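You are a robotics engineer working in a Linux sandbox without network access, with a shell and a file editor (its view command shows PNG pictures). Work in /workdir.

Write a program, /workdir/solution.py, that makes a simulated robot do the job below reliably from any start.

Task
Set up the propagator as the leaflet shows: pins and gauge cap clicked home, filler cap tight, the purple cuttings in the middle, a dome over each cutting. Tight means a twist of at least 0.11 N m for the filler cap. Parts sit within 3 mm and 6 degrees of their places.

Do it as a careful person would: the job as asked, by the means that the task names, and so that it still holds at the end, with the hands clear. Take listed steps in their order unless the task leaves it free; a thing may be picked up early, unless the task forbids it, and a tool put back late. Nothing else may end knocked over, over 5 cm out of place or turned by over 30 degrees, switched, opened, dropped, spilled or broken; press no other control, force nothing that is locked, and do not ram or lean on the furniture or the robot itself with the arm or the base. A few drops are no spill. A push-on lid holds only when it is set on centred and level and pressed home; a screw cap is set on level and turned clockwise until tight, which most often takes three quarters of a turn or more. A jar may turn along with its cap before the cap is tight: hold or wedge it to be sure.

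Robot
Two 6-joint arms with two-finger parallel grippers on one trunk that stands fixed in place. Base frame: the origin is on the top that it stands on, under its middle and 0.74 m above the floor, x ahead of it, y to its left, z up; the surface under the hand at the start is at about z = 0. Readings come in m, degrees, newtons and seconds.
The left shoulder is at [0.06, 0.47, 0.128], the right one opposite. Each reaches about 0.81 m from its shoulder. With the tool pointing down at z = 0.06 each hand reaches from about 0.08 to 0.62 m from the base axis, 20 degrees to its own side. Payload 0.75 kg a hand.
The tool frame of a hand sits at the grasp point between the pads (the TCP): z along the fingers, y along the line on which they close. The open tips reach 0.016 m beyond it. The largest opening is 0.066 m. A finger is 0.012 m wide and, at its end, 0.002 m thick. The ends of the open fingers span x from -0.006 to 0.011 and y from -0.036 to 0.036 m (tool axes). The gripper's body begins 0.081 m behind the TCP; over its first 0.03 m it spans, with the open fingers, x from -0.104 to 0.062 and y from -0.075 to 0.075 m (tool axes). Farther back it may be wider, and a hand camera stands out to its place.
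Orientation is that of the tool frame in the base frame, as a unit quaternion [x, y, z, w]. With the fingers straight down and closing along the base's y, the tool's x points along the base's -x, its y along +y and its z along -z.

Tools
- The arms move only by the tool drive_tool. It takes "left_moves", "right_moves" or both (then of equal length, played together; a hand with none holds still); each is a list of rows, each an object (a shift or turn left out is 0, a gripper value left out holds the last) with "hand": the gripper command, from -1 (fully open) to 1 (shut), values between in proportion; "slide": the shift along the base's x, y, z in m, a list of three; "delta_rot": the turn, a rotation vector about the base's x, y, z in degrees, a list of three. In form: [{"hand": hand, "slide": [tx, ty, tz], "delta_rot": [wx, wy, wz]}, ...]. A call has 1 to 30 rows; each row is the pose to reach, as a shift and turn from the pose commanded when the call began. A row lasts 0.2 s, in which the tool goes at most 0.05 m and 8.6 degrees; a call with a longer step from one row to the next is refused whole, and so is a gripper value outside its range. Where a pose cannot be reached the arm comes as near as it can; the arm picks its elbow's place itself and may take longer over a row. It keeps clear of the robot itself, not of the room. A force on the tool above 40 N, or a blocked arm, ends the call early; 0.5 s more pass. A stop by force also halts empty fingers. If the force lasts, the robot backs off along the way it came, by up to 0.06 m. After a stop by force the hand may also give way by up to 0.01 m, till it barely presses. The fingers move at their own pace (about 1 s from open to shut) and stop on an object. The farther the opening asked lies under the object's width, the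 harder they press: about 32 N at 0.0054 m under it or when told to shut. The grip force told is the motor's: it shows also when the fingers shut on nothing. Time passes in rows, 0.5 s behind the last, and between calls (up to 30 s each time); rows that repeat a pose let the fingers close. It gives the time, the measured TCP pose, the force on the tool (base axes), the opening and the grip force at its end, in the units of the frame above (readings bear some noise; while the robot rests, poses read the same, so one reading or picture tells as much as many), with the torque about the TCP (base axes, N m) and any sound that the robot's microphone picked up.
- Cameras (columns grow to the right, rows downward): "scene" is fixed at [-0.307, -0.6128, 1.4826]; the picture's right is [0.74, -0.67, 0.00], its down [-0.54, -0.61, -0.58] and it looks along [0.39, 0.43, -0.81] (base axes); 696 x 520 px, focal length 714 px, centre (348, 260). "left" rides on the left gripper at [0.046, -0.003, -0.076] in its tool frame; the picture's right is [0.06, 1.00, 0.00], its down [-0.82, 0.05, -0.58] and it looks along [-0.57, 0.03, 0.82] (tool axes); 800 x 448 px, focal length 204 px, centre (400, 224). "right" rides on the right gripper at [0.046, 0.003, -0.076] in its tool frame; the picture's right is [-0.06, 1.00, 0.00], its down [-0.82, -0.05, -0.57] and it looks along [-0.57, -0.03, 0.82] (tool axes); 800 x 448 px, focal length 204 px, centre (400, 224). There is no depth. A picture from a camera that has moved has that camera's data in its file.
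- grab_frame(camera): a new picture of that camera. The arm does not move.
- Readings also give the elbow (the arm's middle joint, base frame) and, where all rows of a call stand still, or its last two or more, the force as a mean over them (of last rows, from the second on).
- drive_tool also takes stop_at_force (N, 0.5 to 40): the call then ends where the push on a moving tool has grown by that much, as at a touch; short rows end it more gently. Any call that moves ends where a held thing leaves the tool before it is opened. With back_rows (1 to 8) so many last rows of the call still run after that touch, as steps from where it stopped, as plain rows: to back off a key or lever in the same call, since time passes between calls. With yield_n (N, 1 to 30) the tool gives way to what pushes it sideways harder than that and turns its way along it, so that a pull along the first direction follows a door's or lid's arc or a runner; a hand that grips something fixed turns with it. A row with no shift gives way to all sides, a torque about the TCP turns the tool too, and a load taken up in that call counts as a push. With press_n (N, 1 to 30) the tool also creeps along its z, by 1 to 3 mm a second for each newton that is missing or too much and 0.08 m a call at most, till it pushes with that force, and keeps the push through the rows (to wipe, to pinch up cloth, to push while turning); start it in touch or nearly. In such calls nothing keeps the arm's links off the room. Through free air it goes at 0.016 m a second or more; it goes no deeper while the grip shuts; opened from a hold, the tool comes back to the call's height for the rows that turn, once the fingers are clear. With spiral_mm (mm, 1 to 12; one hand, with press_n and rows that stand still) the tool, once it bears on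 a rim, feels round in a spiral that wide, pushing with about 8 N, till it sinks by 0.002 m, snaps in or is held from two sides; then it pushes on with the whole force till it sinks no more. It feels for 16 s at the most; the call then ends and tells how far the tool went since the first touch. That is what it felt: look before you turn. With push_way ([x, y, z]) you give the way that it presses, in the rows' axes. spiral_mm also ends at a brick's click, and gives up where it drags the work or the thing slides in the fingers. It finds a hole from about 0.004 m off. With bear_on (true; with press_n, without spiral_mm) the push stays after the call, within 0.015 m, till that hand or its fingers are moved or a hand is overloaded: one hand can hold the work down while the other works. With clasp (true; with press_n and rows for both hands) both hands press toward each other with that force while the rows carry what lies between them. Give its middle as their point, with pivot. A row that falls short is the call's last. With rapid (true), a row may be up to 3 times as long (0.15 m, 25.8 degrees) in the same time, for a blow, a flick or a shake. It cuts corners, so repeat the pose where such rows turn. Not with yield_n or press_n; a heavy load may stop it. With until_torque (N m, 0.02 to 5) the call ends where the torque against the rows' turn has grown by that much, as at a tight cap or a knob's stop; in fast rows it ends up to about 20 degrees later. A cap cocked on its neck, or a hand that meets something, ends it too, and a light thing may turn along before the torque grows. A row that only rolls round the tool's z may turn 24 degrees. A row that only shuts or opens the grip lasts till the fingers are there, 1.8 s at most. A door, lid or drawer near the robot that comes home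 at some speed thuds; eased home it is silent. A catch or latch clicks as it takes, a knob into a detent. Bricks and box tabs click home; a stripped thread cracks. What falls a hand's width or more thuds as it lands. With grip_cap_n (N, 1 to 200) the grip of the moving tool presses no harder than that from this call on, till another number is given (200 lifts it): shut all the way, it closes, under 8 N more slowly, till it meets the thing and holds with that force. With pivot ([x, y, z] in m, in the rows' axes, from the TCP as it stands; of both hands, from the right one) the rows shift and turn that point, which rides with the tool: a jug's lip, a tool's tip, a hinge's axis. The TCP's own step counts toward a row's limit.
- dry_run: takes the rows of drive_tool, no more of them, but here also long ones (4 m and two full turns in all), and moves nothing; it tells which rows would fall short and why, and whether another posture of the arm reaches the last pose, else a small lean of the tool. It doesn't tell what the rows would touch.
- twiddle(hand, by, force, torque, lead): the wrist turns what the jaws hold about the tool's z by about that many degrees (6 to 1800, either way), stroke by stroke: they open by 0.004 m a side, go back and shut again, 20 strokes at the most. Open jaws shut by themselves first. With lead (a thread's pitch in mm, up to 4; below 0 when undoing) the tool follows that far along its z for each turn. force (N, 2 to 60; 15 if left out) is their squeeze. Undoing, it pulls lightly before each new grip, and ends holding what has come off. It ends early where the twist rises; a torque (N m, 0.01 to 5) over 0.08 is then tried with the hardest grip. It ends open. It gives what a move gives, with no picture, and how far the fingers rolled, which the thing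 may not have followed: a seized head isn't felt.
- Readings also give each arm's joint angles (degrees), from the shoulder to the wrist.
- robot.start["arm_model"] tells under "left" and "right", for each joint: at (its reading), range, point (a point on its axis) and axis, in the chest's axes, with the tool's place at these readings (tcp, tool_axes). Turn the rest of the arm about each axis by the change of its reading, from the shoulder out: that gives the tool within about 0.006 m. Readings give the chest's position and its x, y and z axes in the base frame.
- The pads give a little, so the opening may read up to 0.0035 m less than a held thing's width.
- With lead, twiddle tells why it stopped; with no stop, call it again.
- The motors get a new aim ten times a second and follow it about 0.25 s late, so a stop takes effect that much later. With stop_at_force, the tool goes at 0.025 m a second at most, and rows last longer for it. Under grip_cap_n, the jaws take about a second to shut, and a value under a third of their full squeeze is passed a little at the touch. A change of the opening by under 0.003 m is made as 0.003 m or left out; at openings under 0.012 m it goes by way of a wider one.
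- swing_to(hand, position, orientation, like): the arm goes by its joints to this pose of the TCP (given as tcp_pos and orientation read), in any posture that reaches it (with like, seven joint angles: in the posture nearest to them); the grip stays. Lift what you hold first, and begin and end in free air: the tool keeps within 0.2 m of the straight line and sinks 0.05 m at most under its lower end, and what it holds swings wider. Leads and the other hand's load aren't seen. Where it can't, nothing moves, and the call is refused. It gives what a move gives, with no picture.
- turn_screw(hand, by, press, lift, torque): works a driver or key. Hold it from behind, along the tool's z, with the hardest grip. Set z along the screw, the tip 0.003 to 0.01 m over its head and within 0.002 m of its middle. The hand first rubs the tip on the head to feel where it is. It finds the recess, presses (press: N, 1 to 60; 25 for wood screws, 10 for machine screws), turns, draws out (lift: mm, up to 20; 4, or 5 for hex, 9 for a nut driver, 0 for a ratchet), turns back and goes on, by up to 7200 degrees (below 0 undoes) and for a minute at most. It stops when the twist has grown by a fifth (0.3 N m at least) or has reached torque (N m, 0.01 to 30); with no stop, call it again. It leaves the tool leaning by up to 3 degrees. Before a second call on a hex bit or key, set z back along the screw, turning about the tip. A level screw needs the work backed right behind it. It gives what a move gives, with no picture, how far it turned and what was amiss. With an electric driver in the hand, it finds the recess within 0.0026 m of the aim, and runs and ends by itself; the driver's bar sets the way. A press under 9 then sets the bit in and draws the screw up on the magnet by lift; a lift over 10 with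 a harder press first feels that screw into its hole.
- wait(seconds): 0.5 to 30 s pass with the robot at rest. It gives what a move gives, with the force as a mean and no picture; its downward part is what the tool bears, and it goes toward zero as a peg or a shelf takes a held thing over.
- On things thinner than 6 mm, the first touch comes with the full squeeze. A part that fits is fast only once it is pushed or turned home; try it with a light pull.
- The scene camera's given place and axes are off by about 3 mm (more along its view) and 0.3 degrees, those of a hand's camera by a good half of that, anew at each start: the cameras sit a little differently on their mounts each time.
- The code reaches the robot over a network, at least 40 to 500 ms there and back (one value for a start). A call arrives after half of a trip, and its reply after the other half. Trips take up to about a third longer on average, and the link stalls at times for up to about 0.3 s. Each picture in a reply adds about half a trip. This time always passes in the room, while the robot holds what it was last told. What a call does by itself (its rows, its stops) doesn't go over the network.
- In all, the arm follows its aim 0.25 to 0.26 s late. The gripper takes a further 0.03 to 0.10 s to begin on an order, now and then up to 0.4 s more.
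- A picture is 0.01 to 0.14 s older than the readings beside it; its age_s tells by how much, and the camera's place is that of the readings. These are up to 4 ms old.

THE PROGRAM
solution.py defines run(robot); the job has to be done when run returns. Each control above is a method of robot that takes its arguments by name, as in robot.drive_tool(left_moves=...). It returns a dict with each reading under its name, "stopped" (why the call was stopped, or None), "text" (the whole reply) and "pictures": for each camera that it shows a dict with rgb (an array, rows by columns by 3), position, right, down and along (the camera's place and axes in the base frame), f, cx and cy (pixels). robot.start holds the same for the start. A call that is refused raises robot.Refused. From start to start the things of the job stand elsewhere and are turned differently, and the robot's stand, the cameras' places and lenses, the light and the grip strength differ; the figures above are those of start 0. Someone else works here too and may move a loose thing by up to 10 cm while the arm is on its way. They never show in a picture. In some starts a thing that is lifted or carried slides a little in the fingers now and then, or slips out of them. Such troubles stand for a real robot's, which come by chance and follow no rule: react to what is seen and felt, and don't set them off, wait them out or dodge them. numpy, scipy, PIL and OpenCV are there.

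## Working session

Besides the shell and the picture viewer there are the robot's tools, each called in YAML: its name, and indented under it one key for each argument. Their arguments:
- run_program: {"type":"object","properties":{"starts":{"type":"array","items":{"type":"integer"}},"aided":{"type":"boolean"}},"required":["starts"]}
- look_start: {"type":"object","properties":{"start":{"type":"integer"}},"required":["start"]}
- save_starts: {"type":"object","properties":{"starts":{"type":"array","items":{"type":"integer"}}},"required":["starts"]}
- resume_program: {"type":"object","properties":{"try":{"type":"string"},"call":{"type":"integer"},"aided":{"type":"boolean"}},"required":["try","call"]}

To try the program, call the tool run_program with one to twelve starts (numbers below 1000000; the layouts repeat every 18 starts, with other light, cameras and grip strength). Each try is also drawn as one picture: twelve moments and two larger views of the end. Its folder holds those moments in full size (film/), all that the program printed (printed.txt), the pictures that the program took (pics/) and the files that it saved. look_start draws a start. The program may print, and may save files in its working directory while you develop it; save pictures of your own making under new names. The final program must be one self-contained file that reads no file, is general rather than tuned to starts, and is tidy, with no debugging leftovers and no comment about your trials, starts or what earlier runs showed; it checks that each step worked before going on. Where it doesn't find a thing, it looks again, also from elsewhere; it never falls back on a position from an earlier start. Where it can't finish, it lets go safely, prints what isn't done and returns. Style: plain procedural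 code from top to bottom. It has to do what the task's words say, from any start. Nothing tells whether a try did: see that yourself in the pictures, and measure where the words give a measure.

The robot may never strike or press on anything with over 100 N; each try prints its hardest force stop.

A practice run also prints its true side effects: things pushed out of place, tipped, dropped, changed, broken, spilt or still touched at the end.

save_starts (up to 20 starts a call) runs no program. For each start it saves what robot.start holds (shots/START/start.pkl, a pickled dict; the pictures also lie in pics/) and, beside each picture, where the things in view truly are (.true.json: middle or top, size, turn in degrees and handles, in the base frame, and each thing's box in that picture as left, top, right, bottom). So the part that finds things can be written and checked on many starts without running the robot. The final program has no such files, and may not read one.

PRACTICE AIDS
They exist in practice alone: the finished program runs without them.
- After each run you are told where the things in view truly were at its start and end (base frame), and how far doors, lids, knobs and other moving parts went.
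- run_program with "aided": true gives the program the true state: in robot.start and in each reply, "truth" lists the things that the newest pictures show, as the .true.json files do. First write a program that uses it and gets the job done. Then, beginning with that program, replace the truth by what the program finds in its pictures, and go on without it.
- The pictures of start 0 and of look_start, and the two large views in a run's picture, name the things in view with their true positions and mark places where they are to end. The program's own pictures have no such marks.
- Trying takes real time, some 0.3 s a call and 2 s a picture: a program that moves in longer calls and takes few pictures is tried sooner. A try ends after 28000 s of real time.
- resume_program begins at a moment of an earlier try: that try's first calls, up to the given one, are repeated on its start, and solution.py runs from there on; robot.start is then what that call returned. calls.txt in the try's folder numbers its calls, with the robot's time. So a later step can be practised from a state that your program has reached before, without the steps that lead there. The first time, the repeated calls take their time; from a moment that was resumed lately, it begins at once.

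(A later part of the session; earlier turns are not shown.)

```bash
cd /workdir && cat src/f_job.py
```

```text
# ---------------------------------------------------------------- looking round

# The tool's x, y, z, yaw and lean for a round of pictures of the whole table.
SURVEY = {
    'right': [(0.25, 0, 0.22, 90, 15), (0.3, -0.05, 0.2, 45, 20), (0.27, -0.05, 0.24, 0, 0), (0.15, -0.14, 0.22, 0, -10),
              (0.12, -0.22, 0.18, 75, 0), (0.18, -0.2, 0.2, 120, 0), (0.33, -0.25, 0.2, 90, 0), (0.48, -0.2, 0.19, 150, 0),
              (0.42, -0.08, 0.2, 70, 15), (0.38, -0.14, 0.2, 0, 0), (0.46, -0.2, 0.2, 0, 15), (0.42, -0.3, 0.2, -20, 10)],
    'left': [(0.27, 0.2, 0.2, 0, 0), (0.16, 0.2, 0.22, 0, -10), (0.2, 0.17, 0.2, -90, 0), (0.32, 0.1, 0.18, -60, 15),
             (0.38, 0.2, 0.22, 0, 0), (0.46, 0.22, 0.2, 0, 15), (0.36, 0.3, 0.2, -100, 0), (0.1, 0.2, 0.18, 0, 0),
             (0.14, 0.24, 0.18, -180, 0), (0.26, 0.33, 0.18, -140, -10), (0.3, 0.45, 0.22, -90, 0),
             (0.28, 0.6, 0.18, -90, 0), (0.45, 0.6, 0.18, -90, 0), (0.43, 0.5, 0.22, 0, 0), (0.28, 0.52, 0.22, 0, 0),
             (0.35, 0.5, 0.2, 80, 0)]}


def pictures_from(hand, tools):
    views = []
    make_way_for(hand)
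    grip(hand, MAX_OPENING)
    for tool in tools:
        while clearance(height_maps(), apply(tool, gripper_points(MAX_OPENING))) < 20 * MM and tool[2, 3] < 0.3:
            tool = shifted(tool, UP * 0.02)
        try:
            travel(hand, tool)
        except Setback:
            pass
        views.append(look(hand))
    return views


def survey(turned=0):
    return [view for hand, stations in SURVEY.items() for view in pictures_from(
        hand, [pose((x, y, z), tool_axes(yaw + turned, lean)) for x, y, z, yaw, lean in stations])]


def look_around(spot):
    """Pictures of one spot from several sides."""
    hand = min(HANDS, key=lambda hand: norm(spot - SHOULDER[hand]))
    tools = [within_reach(hand, pose([*(spot - 0.05 * turn(UP * yaw * DEG)[:, 0])[:2], 0.17], tool_axes(yaw)))
             for yaw in range(-180, 180, 20)]
    tools = sorted([(joints_for(hand, tool)[5], k, tool) for k, tool in enumerate(tools)
                    if joints_for(hand, tool) is not None and abs(joints_for(hand, tool)[5]) < 150 * DEG
                    and norm(tool[:2, 3] - SHOULDER[hand][:2]) > 0.17 and norm(tool[:2, 3]) > 0.15])
    return pictures_from(hand, [tool for _, _, tool in tools[::len(tools) // 4 + 1]]) if tools else []


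def sight(view, part, *doubts, least=0.5):
    """Find a part in a view, allowing in turn for each of these doubts about its pose. The best fit is kept."""
    start, best = remember(), (least, None)
    for k, sigma in enumerate(doubts[:1] + doubts):
        loosen(part['slots'], sigma)
        merit = (match(view, part, rough=k > 0) or 0) - 0.04 * k
        if merit > best[0]:
            best = merit, remember()
        recall(start)
    if best[1]:
        recall(best[1])
    return bool(best[1])


def forget(part):
    world['parts'] = [other for other in world['parts'] if other is not part]


def search(kind, near=None):
    """Look for missing parts of a kind: round the spot where one was last seen, then all over the table."""
    for attempt in range(near is None, 3):
        views = survey(25 * (attempt - 1)) if attempt else look_around(near)
        for part in [part for part in world['parts'] if not part['done'] and part['kind'] != 'trough']:
            if max([(match(view, part, least=2) or 0) for view in clearest_views(part, views, 3)] or [0]) < 0.3 \
                    and len(clearest_views(part, views, 3)) > 1 and (attempt or norm(middle(part) - near) < 0.15):
                forget(part)
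        known = len(world['parts'])
        find_parts(views, missing_kinds(), None if attempt else near)
        for part in world['parts'][known:]:
            for view in clearest_views(part, views, 4):
                begin_view(view)
                match(view, part, (2, 1.5), least=0.5)
            spot = middle(part)
            around = np.hypot(TABLE_X[:, None] - spot[0], TABLE_Y - spot[1]) < RADIUS[part['kind']] + 15 * MM
            world['room'][around] = np.minimum(world['room'][around], RACK_HEIGHT * (part['kind'] in RACKED))
        if kind not in missing_kinds():
            return


# ---------------------------------------------------------------- taking and setting down

GRASP_DOUBT = np.array([0.7 * MM, 0.2 * MM, 0.5 * MM, 0.7 * DEG, 1.5 * DEG, 0.7 * DEG])
HELD_DOUBTS = [GRASP_DOUBT / 5,
               np.array([3 * MM, 0.5 * MM, 4 * MM, 2 * DEG, 7 * DEG, 2 * DEG])]
# For each kind: how well it must be lined up, and how far above its final place it is let go (mm).
AIM = {'deck': (1.0, 0.5), 'pin': (0.6, 10), 'filler cap': (0.7, 7), 'tube': (0.5, 1.5), 'float': (0.7, 14),
       'gauge cap': (0.6, 6), 'pot': (1.5, 1), 'cutting': (1.5, 3), 'dome': (0.9, 1)}


def require(condition, trouble):
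    if not condition:
        raise Setback(trouble)


def placed(kind):
    return [part for part in world['parts'] if part['kind'] == kind and part['done']]


def site_pose(site):
    """Where the leaflet wants a part: on the trough for the deck, and on the deck for everything else."""
    kind, along, height = site[:3]
    return part_pose(placed('trough' if kind == 'deck' else 'deck')[0]) @ pose([along * MM, 0, height * MM])


def watch_deck(view):
    """Measure the deck on the trough again; the trough and what is already on the deck go along with it."""
    for deck in placed('deck'):
        require(sight(view, deck, doubt(0.3, 0.05, 0.02, 0.1), doubt(5, 0.1, 0.05, 2), least=0.45), 'the deck has moved')
        set_part(placed('trough')[0], shifted(part_pose(deck), -UP * deck['site'][2] * MM), doubt(0.5, 0.1, 0.1, 0.2))
        for part in world['parts']:
            if part['done'] and part['kind'] not in ('deck', 'trough'):
                set_part(part, site_pose(part['site']), doubt(0.5, 0.5, 0.5, 1))


def pick(hand, part, take):
    kind = part['kind']
    _, width, squeeze = HOLD[kind]
    tilted = part_pose(part)[2, 2] < 0.85
    doubts = [doubt(across, 0.05, 0.05, across * (2 if tilted else 0.3)) for across in (0.5, 4)]

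    def tool():
        return squared(part) @ take

    hover = apply(part_pose(part), hull_points(kind))[:, 2].max() - apply(tool(), UP * TIP)[2] + 15 * MM
    grip(hand, width * MM + SPARE_OPENING)
    travel(hand, shifted(tool(), UP * hover))
    require(sight(look(hand), part, *doubts), f'the {kind} is not where it was')
    settle(hand, shifted(tool(), UP * (hover - 8 * MM)), 2 * MM, 2)
    move(hand, tool(), 0.01)
    require(sight(look(hand), part, *doubts, least=0.4), f'the {kind} has moved')
    if norm(tool()[:3, 3] - tool_pose(hand)[:3, 3]) > 1.2 * MM:
        settle(hand, tool(), 1.2 * MM, 3)
    opening = grip(hand, 0, squeeze)
    require(-4.5 < opening / MM - width < 2.5, f'the fingers missed the {kind}')
    held = inverse(tool_pose(hand)) @ part_pose(part)
    held = shifted(held, [0, -apply(held, UP * HOLD[kind][0] * MM)[1], 0])
    set_part(part, held, GRASP_DOUBT, hand)
    rise(hand, 0.04 if kind in RACKED and not tilted else 0.025, 0.01)
    require(sight(look(hand), part, *HELD_DOUBTS, least=0.4), f'the {kind} is not in the fingers')


def holding_at(part, frame, axes):
    """The tool's pose, turned about like these axes, that brings a held part to this pose."""
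    held = own_pose(part)
    if part['kind'] == 'deck':
        return frame @ inverse(held)
    axes = turn(np.cross(axes @ held[:3, 2], frame[:3, 2])) @ axes
    return pose(frame[:3, 3] - axes @ held[:3, 3], axes)


def let_go(hand, part, frame):
    kind = part['kind']
    grip(hand, HOLD[kind][1] * MM + SPARE_OPENING)
    set_part(part, frame, doubt(0.7, 0.5, 1, 0.5))
    rise(hand, apply(frame, hull_points(kind))[:, 2].max() - apply(tool_pose(hand), UP * TIP)[2] + 30 * MM, 0.01)


def set_aside(hand, part, place, put):
    travel(hand, shifted(put, UP * 0.015))
    require(sight(look(hand), part, *HELD_DOUBTS, least=0.4), f'the {part["kind"]} is not in the fingers')
    put = holding_at(part, place, put[:3, :3])
    settle(hand, shifted(put, UP * 5 * MM), 1.5 * MM, 2)
    move(hand, put, 0.005, free=False)
    let_go(hand, part, place)


def line_up(hand, part, site, put, gap):
    """Hold the part this far over its final place, and correct by eye until it is in line."""
    within = AIM[part['kind']][0] * MM
    for attempt in range(6):
        view = look(hand)
        require(sight(view, part, *HELD_DOUBTS, least=0.4), f'the {part["kind"]} is not in the fingers')
        watch_deck(view)
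        tool = shifted(holding_at(part, site_pose(site), put[:3, :3]), UP * gap)
        off = shifted(site_pose(site), UP * gap)[:3, 3] - part_pose(part)[:3, 3]
        turned = norm(twist_to(tool_pose(hand), tool)[3:])
        if norm(off[:2]) < within * (1 + 0.2 * attempt) and abs(off[2]) < 3 * MM and turned < (0.5 if site[0] == 'deck' else 2) * DEG:
            return
        settle(hand, tool, 0.8 * within)


def lower(hand, part, site, put, gap):
    """Lower the held part to this far over its final place; returns by how much it stays above that."""
    tool = shifted(holding_at(part, site_pose(site), put[:3, :3]), UP * gap)
    return -move(hand, tool, 0.006, free=False)[2]


def press(hand, force, seconds=3.0, **options):
    """Push straight down with this force, and return what the robot tells."""
    reply = call('drive_tool', press_n=force, push_way=[0, 0, -1], **options,
                 **{hand + '_moves': [{'slide': [0, 0, 0]}] * int(seconds / 0.2)})
    lose_aim(hand)
    if not options:
        regain_aim(hand)
    return reply['text']


def insert(hand, part, site, put):
    kind = part['kind']
    entry, release = ENTRY[kind] * MM, AIM[kind][1] * MM
    if kind == 'deck':
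        travel(hand, shifted(put, UP * 0.08 - put[:3, 0] * 0.035))
        require(sight(look(hand), placed('trough')[0], doubt(0.3, 0.05, 0.02, 0.1), doubt(5, 0.1, 0.05, 2), least=0.7),
                'the trough has moved')
    travel(hand, shifted(holding_at(part, site_pose(site), put[:3, :3]), UP * (entry + 12 * MM)))
    for attempt in range(4):
        line_up(hand, part, site, put, entry + 4 * MM)
        if kind == 'dome':
            lower(hand, part, site, put, 17 * MM)
            line_up(hand, part, site, put, 16 * MM)
        depth = max(release, entry - 12 * MM) if kind in ('tube', 'float') else release
        lower(hand, part, site, put, depth)
        sight(look(hand), part, *HELD_DOUBTS, least=0.4)
        if (part_pose(part)[2, 3] - site_pose(site)[2, 3]) - depth < 3.5 * MM:
            break
        rise(hand, site_pose(site)[2, 3] + entry + 6 * MM - part_pose(part)[2, 3], 0.01)
    else:
        raise Setback(f'the {kind} does not go in')
    if depth > release:
        lower(hand, part, site, put, release)
    if kind in ('pin', 'gauge cap'):
        press(hand, 25, 4)
    if kind == 'filler cap':
        press(hand, 4, 2)
        call('twiddle', hand=hand, by=900, force=30, torque=0.2, lead=3)
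        lose_aim(hand)
        regain_aim(hand)
    let_go(hand, part, site_pose(site))


def misfit(hand, part, site):
    """How far a part sits from its final place: sideways, upwards and in tilt. None if it is not there."""
    grip(hand, MAX_OPENING)
    view = look(hand)
    watch_deck(view)
    if not sight(view, part, doubt(0.3, 0.5, 0.3, 0.2), doubt(0.7, 4, 1.5, 0.5), doubt(4, 4, 5, 2), least=0.45):
        return None
    off = inverse(site_pose(site)) @ part_pose(part)
    return np.array([norm(off[:2, 3]) / MM, off[2, 3] / MM, np.arccos(min(off[2, 2], 1)) / DEG])


def fingertips_on(part, hands=HANDS):
    """Set the shut fingertips of a hand just over the top of a part, and return that hand."""
    kind = part['kind']
    top = shifted(squared(part), UP * (HEIGHT[kind] - HOLD[kind][0] * MM + TIP - PINCH[2] + 4 * MM))
    ways = ways_to_hold(kind, top, height_maps(part), 0.02, hands)
    for _, hand, yaw, lean in sorted((cost, style[0], yaw, lean) for style in ways for cost, yaw, lean in ways[style][:2]):
        make_way_for(hand)
        tool = top @ grasp(kind, yaw, lean)
        tool = shifted(tool, (top[:3, 3] - apply(tool, [PINCH[0], 0, TIP])) * [1, 1, 0])
        if can_go(hand, tool):
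            grip(hand, 0, 200)
            travel(hand, shifted(tool, UP * 0.01))
            settle(hand, tool, 1.5 * MM)
            return hand
    raise Setback(f'no hand gets to the {kind}')


def install(site):
    kind = site[0]
    for _ in range(8):
        parts = [part for part in world['parts'] if part['kind'] == kind and not part['done']
                 and part['purple'] == ('purple' in site)]
        if not parts:
            search(kind)
            continue
        part = min(parts, key=lambda part: norm(middle(part) - site_pose(site)[:3, 3]))
        hand, take, put, place = plan_transfer(part, site_pose(site))
        try:
            pick(hand, part, take)
            if place is not None:
                set_aside(hand, part, place, put)
                continue
            insert(hand, part, site, put)
            off = misfit(hand, part, site)
            if kind in ('pin', 'gauge cap'):
                hand = fingertips_on(part)
                press(hand, 28, 5)
                rise(hand, 0.03)
                grip(hand, 0.04)
                off = misfit(hand, part, site)
            require(off is not None, f'the {kind} is not in its place')
            part.update(done=True, site=site)
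            return True
        except Setback as trouble:
            print(trouble)
            if part['hand'] or 'not where' not in str(trouble):
                raise
            rise(hand, 0.05)
            forget(part)
            search(kind, middle(part))
    return False


# The leaflet's steps: the kind of part, its place along the deck and the height of its foot (mm).
SITES = ([('deck', 0, 52)] + [('pin', x, -6.2) for x in PIN_X]
         + [('filler cap', NECK_X, 16), ('tube', TUBE_X, -36.2), ('float', TUBE_X, -48), ('gauge cap', TUBE_X, 27.8)]
         + [('pot', x, -10.2) for x in POT_X]
         + [('cutting', x, -8.2, colour) for x, colour in zip(POT_X, ('green', 'purple', 'purple', 'green'))]
         + [('dome', x, 18.6) for x in POT_X])


def prepare(robot):
    reset_world()
    world.update(robot=robot, reply=robot.start, room=np.zeros((len(TABLE_X), len(TABLE_Y))),
                 arms={hand: {'sure': False} for hand in HANDS})
    for hand in HANDS:
        regain_aim(hand)
    understand(survey())
    for part in world['parts']:
        part['done'] = part['kind'] == 'trough'


def assemble():
    for site in SITES:
        if not any(part.get('site') == site for part in world['parts']):
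            install(site)
    for hand in HANDS:
        make_way_for(hand)


def run(robot):
    prepare(robot)
    assemble()
```

```bash
cd /workdir && cat src/b_see.py
```

```text
# ---------------------------------------------------------------- what is believed about arms and parts

world = {}
ARM_SIGMA = np.r_[np.array([1, 1, 1, 1.5, 2, 2]) * DEG, np.array([0, 0.1, 0.15, 0.3, 0.4, 0]) * DEG,
                  [1.5 * MM] * 3, [0.2 * DEG] * 3, [0.3 * MM] * 3, [0.08 * DEG] * 3]
OFFSET, FLEX, MOUNT, SLOP = (np.arange(6) + 6 * k for k in range(4))


def add_unknowns(sigma):
    old = len(world['mean'])
    world['mean'] = np.r_[world['mean'], np.zeros(len(sigma))]
    world['cov'] = np.pad(world['cov'], (0, len(sigma))) + np.diag(np.r_[np.zeros(old), np.square(sigma)])
    return np.arange(old, old + len(sigma))


def loosen(slots, sigma, keep=1.0):
    """Add doubt to some unknowns, keeping only a share of what was known about them."""
    world['mean'][slots] *= keep
    world['cov'][slots] *= keep
    world['cov'][:, slots] *= keep
    world['cov'][slots, slots] += np.square(sigma)


def doubt(across, up, tilt, yaw):
    return np.array([across * MM, across * MM, up * MM, tilt * DEG, tilt * DEG, yaw * DEG])


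def arm_values(hand, which):
    return world['mean'][world['slots'][hand][which]]


def joint_error(hand, joints):
    return arm_values(hand, OFFSET) + arm_values(hand, FLEX) * chain(hand, joints)[3]


def true_tool(hand, joints):
    return nudged(chain(hand, joints + joint_error(hand, joints))[0], arm_values(hand, SLOP))


def tool_pose(hand):
    return true_tool(hand, read_joints(hand, world['reply']))


def camera_pose(view):
    return true_tool(view['hand'], view['joints']) @ nudged(view['mount'], arm_values(view['hand'], MOUNT))


def new_part(kind, frame, sigma):
    return {'kind': kind, 'frame': frame, 'hand': None, 'slots': add_unknowns(sigma), 'done': False}


def set_part(part, frame, sigma, hand=None):
    """Start the part's estimate afresh: in the base frame or, when held, in that hand's frame."""
    part.update(frame=frame, hand=hand)
    loosen(part['slots'], sigma, keep=0.0)


def own_pose(part):
    return nudged(part['frame'], world['mean'][part['slots']])


def part_pose(part):
    return tool_pose(part['hand']) @ own_pose(part) if part['hand'] else own_pose(part)


def middle(part):
    return apply(part_pose(part), UP * HEIGHT[part['kind']] / 2)


def coupling(view, origin, part=None, held=False):
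    """How the unknowns shift and turn a thing at the origin against the camera."""
    hand, joints = view['hand'], view['joints']
    slots, matrix = world['slots'][hand], np.zeros((6, len(world['mean'])))
    tool, points, lines, load = chain(hand, joints + joint_error(hand, joints))
    axes = np.kron(np.eye(2), tool[:3, :3])

    def about(point):
        return np.hstack([np.eye(6)[:, :3], jacobian(point, np.eye(3), origin)])

    matrix[:, slots[MOUNT]] = -about(camera_pose(view)[:3, 3]) @ axes
    if not held:
        matrix[:, slots[OFFSET]] = -jacobian(points, lines, origin)
        matrix[:, slots[FLEX]] = matrix[:, slots[OFFSET]] * load
        matrix[:, slots[SLOP]] = -about(tool[:3, 3])
    if part:
        matrix[:, part['slots']] = axes if held else np.eye(6)
    return matrix


# ---------------------------------------------------------------- pictures

def project(view, camera, points):
    """Pixels and depths of points."""
    local = (points - camera[:3, 3]) @ camera[:3, :3]
    depth = local[..., 2]
    return local[..., :2] / np.maximum(depth, 1e-3)[..., None] * view['f'] + view['centre'], depth


def sample(image, pixels, outside=0.0):
    grid = pixels.reshape(-1, pixels.shape[-2], 2).astype(np.float32)
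    values = cv2.remap(image, grid, None, cv2.INTER_LINEAR, borderValue=(outside,) * 3)
    return values.reshape(pixels.shape[:-1] + image.shape[2:])


def on_finger(points, side, opening):
    return (points + [0, opening / 2, 0]) * [1, side, 1]


def mask_fingers(view):
    camera = nudged(view['mount'], arm_values(view['hand'], MOUNT))
    free = np.ones(view['rgb'].shape[:2], np.uint8)
    for side in (-1, 1):
        corners = project(view, camera, on_finger(FINGER_OUTLINE, side, view['opening']))[0]
        cv2.fillPoly(free, [np.round(corners).astype(np.int32)], 0)
    view['free'] = cv2.erode(free, np.ones((7, 7)), borderValue=0)
    world['cache'].clear()


def make_view(hand, picture, reply):
    """A picture with its arm's readings, the fingers masked out and the table's colour taken as white."""
    joints = read_joints(hand, reply)
    left, _, right = np.linalg.svd(np.array([picture['right'], picture['down'], picture['along']]).T)
    view = {'hand': hand, 'joints': joints, 'opening': reply[hand + '_width'], 'rgb': picture['rgb'],
            'f': picture['f'], 'centre': np.array([picture['cx'], picture['cy']]) - 0.5,
            'mount': inverse(chain(hand, joints)[0]) @ pose(picture['position'], left @ right)}
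    mask_fingers(view)
    spots = np.dstack(np.meshgrid(np.arange(0.0, 0.56, 0.008), np.arange(-0.4, 0.56, 0.008), [0.0]))
    pixels = project(view, camera_pose(view), spots)[0]
    colours = sample(view['rgb'], pixels)[sample(view['free'], pixels) > 0].astype(float)
    if len(colours) < 50:
        colours = view['rgb'][view['free'] > 0].astype(float)
    level = colours.min(1)
    view['white'] = np.median(colours[level >= 0.75 * np.percentile(level, 92)], 0).astype(np.float32)
    return view


def ramp(value, zero, one):
    return np.clip((value - zero) / (one - zero), 0, 1)


def likeness(view, colour):
    """An image that is near 1 where the picture has this colour; the newest view's images are kept."""
    cache = world['cache']
    if cache.get('view') is not view:
        cache.clear()
        balanced = cv2.GaussianBlur(view['rgb'].astype(np.float32), (0, 0), 0.7) / view['white']
        cache.update(view=view, balanced=balanced, logs=np.log(balanced + 0.04))
    if colour not in cache:
        logs = cache['logs']
        red, blue, light = logs[..., 0] - logs[..., 1], logs[..., 2] - logs[..., 1], logs.mean(2)
        cache[colour] = view['free'] * {
            'white': lambda: light / 0.15,
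            'grey': lambda: ramp(light, -0.3, -0.55) * ramp(light, -1.7, -1.3) * ramp(red, 0.1, 0.0) * ramp(blue, -0.05, 0.05),
            'black': lambda: ramp(light, -0.6, -1.0) * ramp(abs(red), 0.3, 0.15) * ramp(abs(blue), 0.4, 0.25),
            'blue': lambda: ramp(blue, 0.2, 0.45) * ramp(red, -0.1, -0.3),
            'green': lambda: ramp(red, -0.2, -0.5) * ramp(blue, 0.05, -0.1) * ramp(blue - red, -0.4, -0.15),
            'rim': lambda: (-red - 0.5 * light) / 0.3,
            'clear': lambda: ramp(red, -0.03, -0.12) * ramp(blue, 0.05, -0.02),
            'red': lambda: ramp(red + blue, 0.3, 0.8) * ramp(blue, 0.15, 0.0),
            'orange': lambda: ramp(red, 0.3, 0.55) * ramp(blue, 0.1, -0.1) * ramp(red, 1.2, 1.0),
            'brown': lambda: ramp(light, -0.7, -1.1) * ramp(red, -0.02, 0.08) * ramp(red, 0.5, 0.35) * ramp(abs(blue), 0.4, 0.25),
            'purple': lambda: ramp(red, 0.2, 0.45) * ramp(blue, 0.2, 0.45),
            'lime': lambda: ramp(red, -0.03, -0.15) * ramp(red - blue, 0.15, 0.5),
            'leaf': lambda: likeness(view, 'purple') + likeness(view, 'lime'),
            'table': lambda: ramp(light, -0.6, -0.35) * ramp(abs(red), 0.16, 0.08) * ramp(abs(blue), 0.22, 0.12),
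        }[colour]().astype(np.float32)
    return cache[colour]


# ---------------------------------------------------------------- matching edges

def pose_in_view(part, view):
    return true_tool(view['hand'], view['joints']) @ own_pose(part) if part['hand'] else own_pose(part)


def visible_lines(body, opaque, eye, pixel):
    """A body's edges as seen from the eye: points, directions out of the part, and the colour inside."""
    lines = contours(body, eye, 3 * pixel)
    points, reach = lines[:, :3], norm(lines[:, :3] - eye, axis=1)
    across = unit(np.cross(points - eye, lines[:, 3:]))
    offsets = np.array([-1.8 * pixel, -0.05 * MM, 0.05 * MM, 1.8 * pixel])
    rays = unit(points + offsets[:, None, None] * across - eye).reshape(-1, 3)
    depth, colour = (values.reshape(4, -1) for values in cast(body, eye, rays))
    ahead = depth[1:3] - reach
    seen = (ahead.min(0) > -3 * MM) & (ahead.max(0) > -0.3 * MM) & (abs(ahead).min(0) < 3 * MM)
    seen &= (abs(ahead.sum(0)) > 0.04 * MM) & (colour[0] == colour[1]) & (colour[2] == colour[3])
    if body is not opaque:
        seen &= (colour[1] != colour[2]) & (cast(opaque, eye, unit(points - eye))[0] > reach)
    flip = (abs(ahead[1]) < abs(ahead[0])) & (colour[1] != 'white') | (colour[2] == 'white')
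    inside = np.where((colour[1] == colour[2]) | (colour[1:3] == 'thread').any(0), '', np.where(flip, colour[2], colour[1]))
    seen &= ~np.isin(inside, ('side', 'leaf', 'thread'))
    return points[seen], np.where(flip[:, None], -across, across)[seen], lines[seen, 3:], inside[seen]


def part_edges(part, view):
    """The part's edges that this view should show, in the base frame."""
    kind, frame, camera = part['kind'], pose_in_view(part, view), camera_pose(view)
    eye = apply(inverse(frame), camera[:3, 3])
    pixel = norm(eye - UP * HEIGHT[kind] / 2) / view['f']
    found = [visible_lines(body, SHAPE[kind], eye, pixel) for body in (SHAPE[kind], CLEAR_SHAPE.get(kind)) if body]
    for z, radius in RINGS.get(kind, ()):
        line = circle(0, z * MM, radius * MM, 3 * pixel)
        rays = unit(line[:, :3] - eye)
        line = line[((rays * line[:, :3])[:, :2].sum(1) < 0) & (cast(SHAPE[kind], eye, rays)[0] == 9)]
        found.append((line[:, :3], unit(np.cross(line[:, :3] - eye, line[:, 3:])), line[:, 3:], ['ring'] * len(line)))
    points, across, tangents, inside = (np.concatenate(column) for column in zip(*found))
    points = apply(frame, points)
    seen = points[:, 2] > (RACK_HEIGHT if kind in RACKED and frame[2, 2] > 0.9 else -1)
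    reach, rays = norm(points - camera[:3, 3], axis=1), unit(points - camera[:3, 3])
    for other in world['parts']:
        if other is not part and other['hand'] in (None, view['hand']) and len(points):
            back = inverse(pose_in_view(other, view))
            eye, local = apply(back, camera[:3, 3]), rays @ back[:3, :3].T
            near = norm(np.cross(local, eye), axis=1) < np.hypot(HEIGHT[other['kind']], RADIUS[other['kind']])
            if near.any():
                seen[near] &= cast(SHAPE[other['kind']], eye, local[near])[0] > reach[near] - 1.5 * MM
    return in_picture(view, frame[:3, 3], points[seen], across[seen] @ frame[:3, :3].T,
                      tangents[seen] @ frame[:3, :3].T, inside[seen])


def finger_edges(view):
    tool = true_tool(view['hand'], view['joints'])
    lines = np.vstack([segment(*apply(tool, on_finger(edge, side, view['opening'])), 1.5 * MM)
                       for edge in FINGER_EDGES for side in (-1, 1)])
    across = unit(np.cross(lines[:, :3] - camera_pose(view)[:3, 3], lines[:, 3:]))
    return in_picture(dict(view, free=np.ones_like(view['free'])), tool[:3, 3], lines[:, :3], across, lines[:, 3:],
                      np.full(len(lines), ''))


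def in_picture(view, origin, points, across, tangents, inside):
    """Edges as pixels and normals, with how they move for a shift and turn about the origin."""
    camera = camera_pose(view)
    pixels, depth = project(view, camera, points)
    keep = depth > 0.01
    if keep.any():
        keep &= sample(view['free'], pixels) > 0
    pixels, depth, points = pixels[keep], depth[keep], points[keep]
    slope = view['f'] * camera[:3, :2].T - (pixels - view['centre'])[:, :, None] * camera[:3, 2]
    slope /= depth[:, None, None]
    normals = unit(np.einsum('nij,nj->ni', slope, tangents[keep]))[:, ::-1] * [1, -1]
    normals *= np.sign(np.einsum('ni,nij,nj->n', normals, slope, across[keep]))[:, None]
    motion = np.concatenate([slope, np.cross((points - origin)[:, None], slope)], 2)
    return {'pixels': pixels, 'normals': normals, 'motion': motion, 'inside': inside[keep], 'points': points}


def contrast(view, edges, pixels, blur=0.0):
    """For outline points at these pixels: how much more the inside has the part's colour than the outside."""
    values = np.zeros(pixels.shape[:-1])
    for colour in set(edges['inside']) - {''}:
        which, image = edges['inside'] == colour, likeness(view, 'rim' if colour == 'ring' else colour)
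        if blur > 0.7:
            image = cv2.GaussianBlur(image, (0, 0), blur)
        out, at = edges['normals'][which] * max(1.5, blur), pixels[..., which, :]
        if colour == 'ring':
            value = sample(image, at) - (sample(image, at - 1.3 * out) + sample(image, at + 1.3 * out)) / 2
        else:
            value = sample(image, at - out) - sample(image, at + out)
        values[..., which] = value
    return values


def rough_match(view, edges, spread):
    """The shift and turn, within about the given covariance, that lays the outline on the part's colour."""
    random, best, weight = np.random.default_rng(0), np.zeros(6), inverse(spread + 1e-12 * np.eye(6))
    edges = {key: values[::len(values) // 150 + 1] for key, values in edges.items()}
    spread = 2 * spread
    for _ in range(7):
        wander = np.sqrt(np.einsum('nij,jk,nik->n', edges['motion'], spread, edges['motion']).mean())
        if wander < 0.8:
            break
        tries = best + random.normal(size=(500, 6)) @ np.linalg.cholesky(spread + 1e-14 * np.eye(6)).T
        pixels = edges['pixels'] + np.einsum('nij,kj->kni', edges['motion'], tries)
        score = np.clip(contrast(view, edges, pixels, min(wander / 4, 6)), -1, 1).mean(1)
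        score *= np.exp(-0.01 * np.einsum('ki,ij,kj->k', tries, weight, tries))
        elite = tries[np.argsort(-score)[:25]]
        best, spread = elite[:10].mean(0), np.cov(elite.T) + 0.05 * spread
    return best


def edge_offsets(view, edges, reach):
    """How far along its normal each edge point finds an edge in the picture, and how clear that is."""
    steps = np.arange(-reach - 1, reach + 1.01, 0.5)
    pixels = edges['pixels'] + steps[:, None, None] * edges['normals']
    likeness(view, 'table')
    image = world['cache']['balanced']
    half = 0.7 * edges['normals']
    strength = norm(sample(image, pixels + half) - sample(image, pixels - half), axis=2)
    coloured = contrast(view, edges, pixels)
    strength = np.where(edges['inside'] == 'ring', np.maximum(0.3 * coloured, 0), strength)
    fits = np.maximum(ramp(coloured, 0.0, 0.3), (edges['inside'] == '') + 0.7 * np.isin(edges['inside'], ('grey', 'black')))
    before, peak, after = strength[:-2], strength[1:-1], strength[2:]
    level = np.clip(sample(image, edges['pixels']).mean(1) / 0.5, 0.5, 1)
    clear = ((peak >= before) & (peak > after)) * ramp(peak / level, 0.025, 0.08) * fits[1:-1]
    index = (clear * np.sqrt(peak) * np.exp(-(steps[1:-1, None] / reach) ** 2)).argmax(0), np.arange(peak.shape[1])
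    bend = np.minimum(before[index] - 2 * peak[index] + after[index], -1e-6)
    return steps[1:-1][index[0]] + 0.25 * np.clip((before[index] - after[index]) / bend, -1, 1), clear[index]


def match(view, part=None, reaches=(3, 2, 1.5, 1.5), least=0.0, rough=True):
    """Fit a part (or else the fingers) to the view. Returns the share of its outline that was found,
    or None if too little of it is in view; the belief is changed only if that share reaches least."""
    prior, cov = world['mean'].copy(), world['cov']

    def linearise():
        frame = pose_in_view(part, view) if part else true_tool(view['hand'], view['joints'])
        edges = part_edges(part, view) if part else finger_edges(view)
        return edges, coupling(view, frame[:3, 3], part, held=not part or bool(part['hand']))

    edges, link = linearise()
    if len(edges['pixels']) < 12:
        return None
    spread = link @ cov @ link.T
    if part and rough:
        world['mean'] = prior + cov @ link.T @ np.linalg.solve(spread, rough_match(view, edges, spread))
    for reach in reaches:
        edges, link = linearise()
        if len(edges['pixels']) < 12:
            world['mean'] = prior
            return None
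        offsets, clear = edge_offsets(view, edges, reach)
        rows = np.einsum('ni,nij->nj', edges['normals'], edges['motion'])
        spread, so_far, step = link @ cov @ link.T, link @ (world['mean'] - prior), np.zeros(6)
        for scale in (reach, reach / 2, reach / 3):
            weights = clear / (1 + ((offsets - rows @ step) / scale) ** 2) ** 2
            weights *= 1 / 0.3 ** 2 / (1 + weights.sum() / 30)
            info = rows.T @ (rows * weights[:, None])
            gain = inverse(info @ spread + np.eye(6))
            pull = gain @ (rows.T @ (weights * offsets) + info @ so_far)
            step = spread @ pull - so_far
        world['mean'] = prior + cov @ link.T @ pull
    counts = np.where(np.isin(edges['inside'], ('', 'clear')), 0.25, 1.0)
    share = counts @ (clear * (abs(offsets - rows @ step) < 1)) / max(counts.sum(), 8)
    if share < least:
        world['mean'] = prior
    else:
        cov = cov - cov @ link.T @ gain @ info @ link @ cov
        world['cov'] = (cov + cov.T) / 2
    return share


def begin_view(view):
    """The arm's unmodelled error fades with the way it has gone since its last picture."""
    hand = view['hand']
    keep = np.exp(-norm(view['joints'] - world['seen from'].get(hand, 9)) / 0.3)
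    loosen(world['slots'][hand][SLOP], ARM_SIGMA[SLOP] * np.sqrt(1 - keep ** 2), keep)
    world['seen from'][hand] = view['joints']


def reset_world():
    world.clear()
    world.update(mean=np.zeros(0), cov=np.zeros((0, 0)), parts=[], cache={}, room=None)
    world['seen from'] = {}
    world['slots'] = {hand: add_unknowns(ARM_SIGMA) for hand in HANDS}
```

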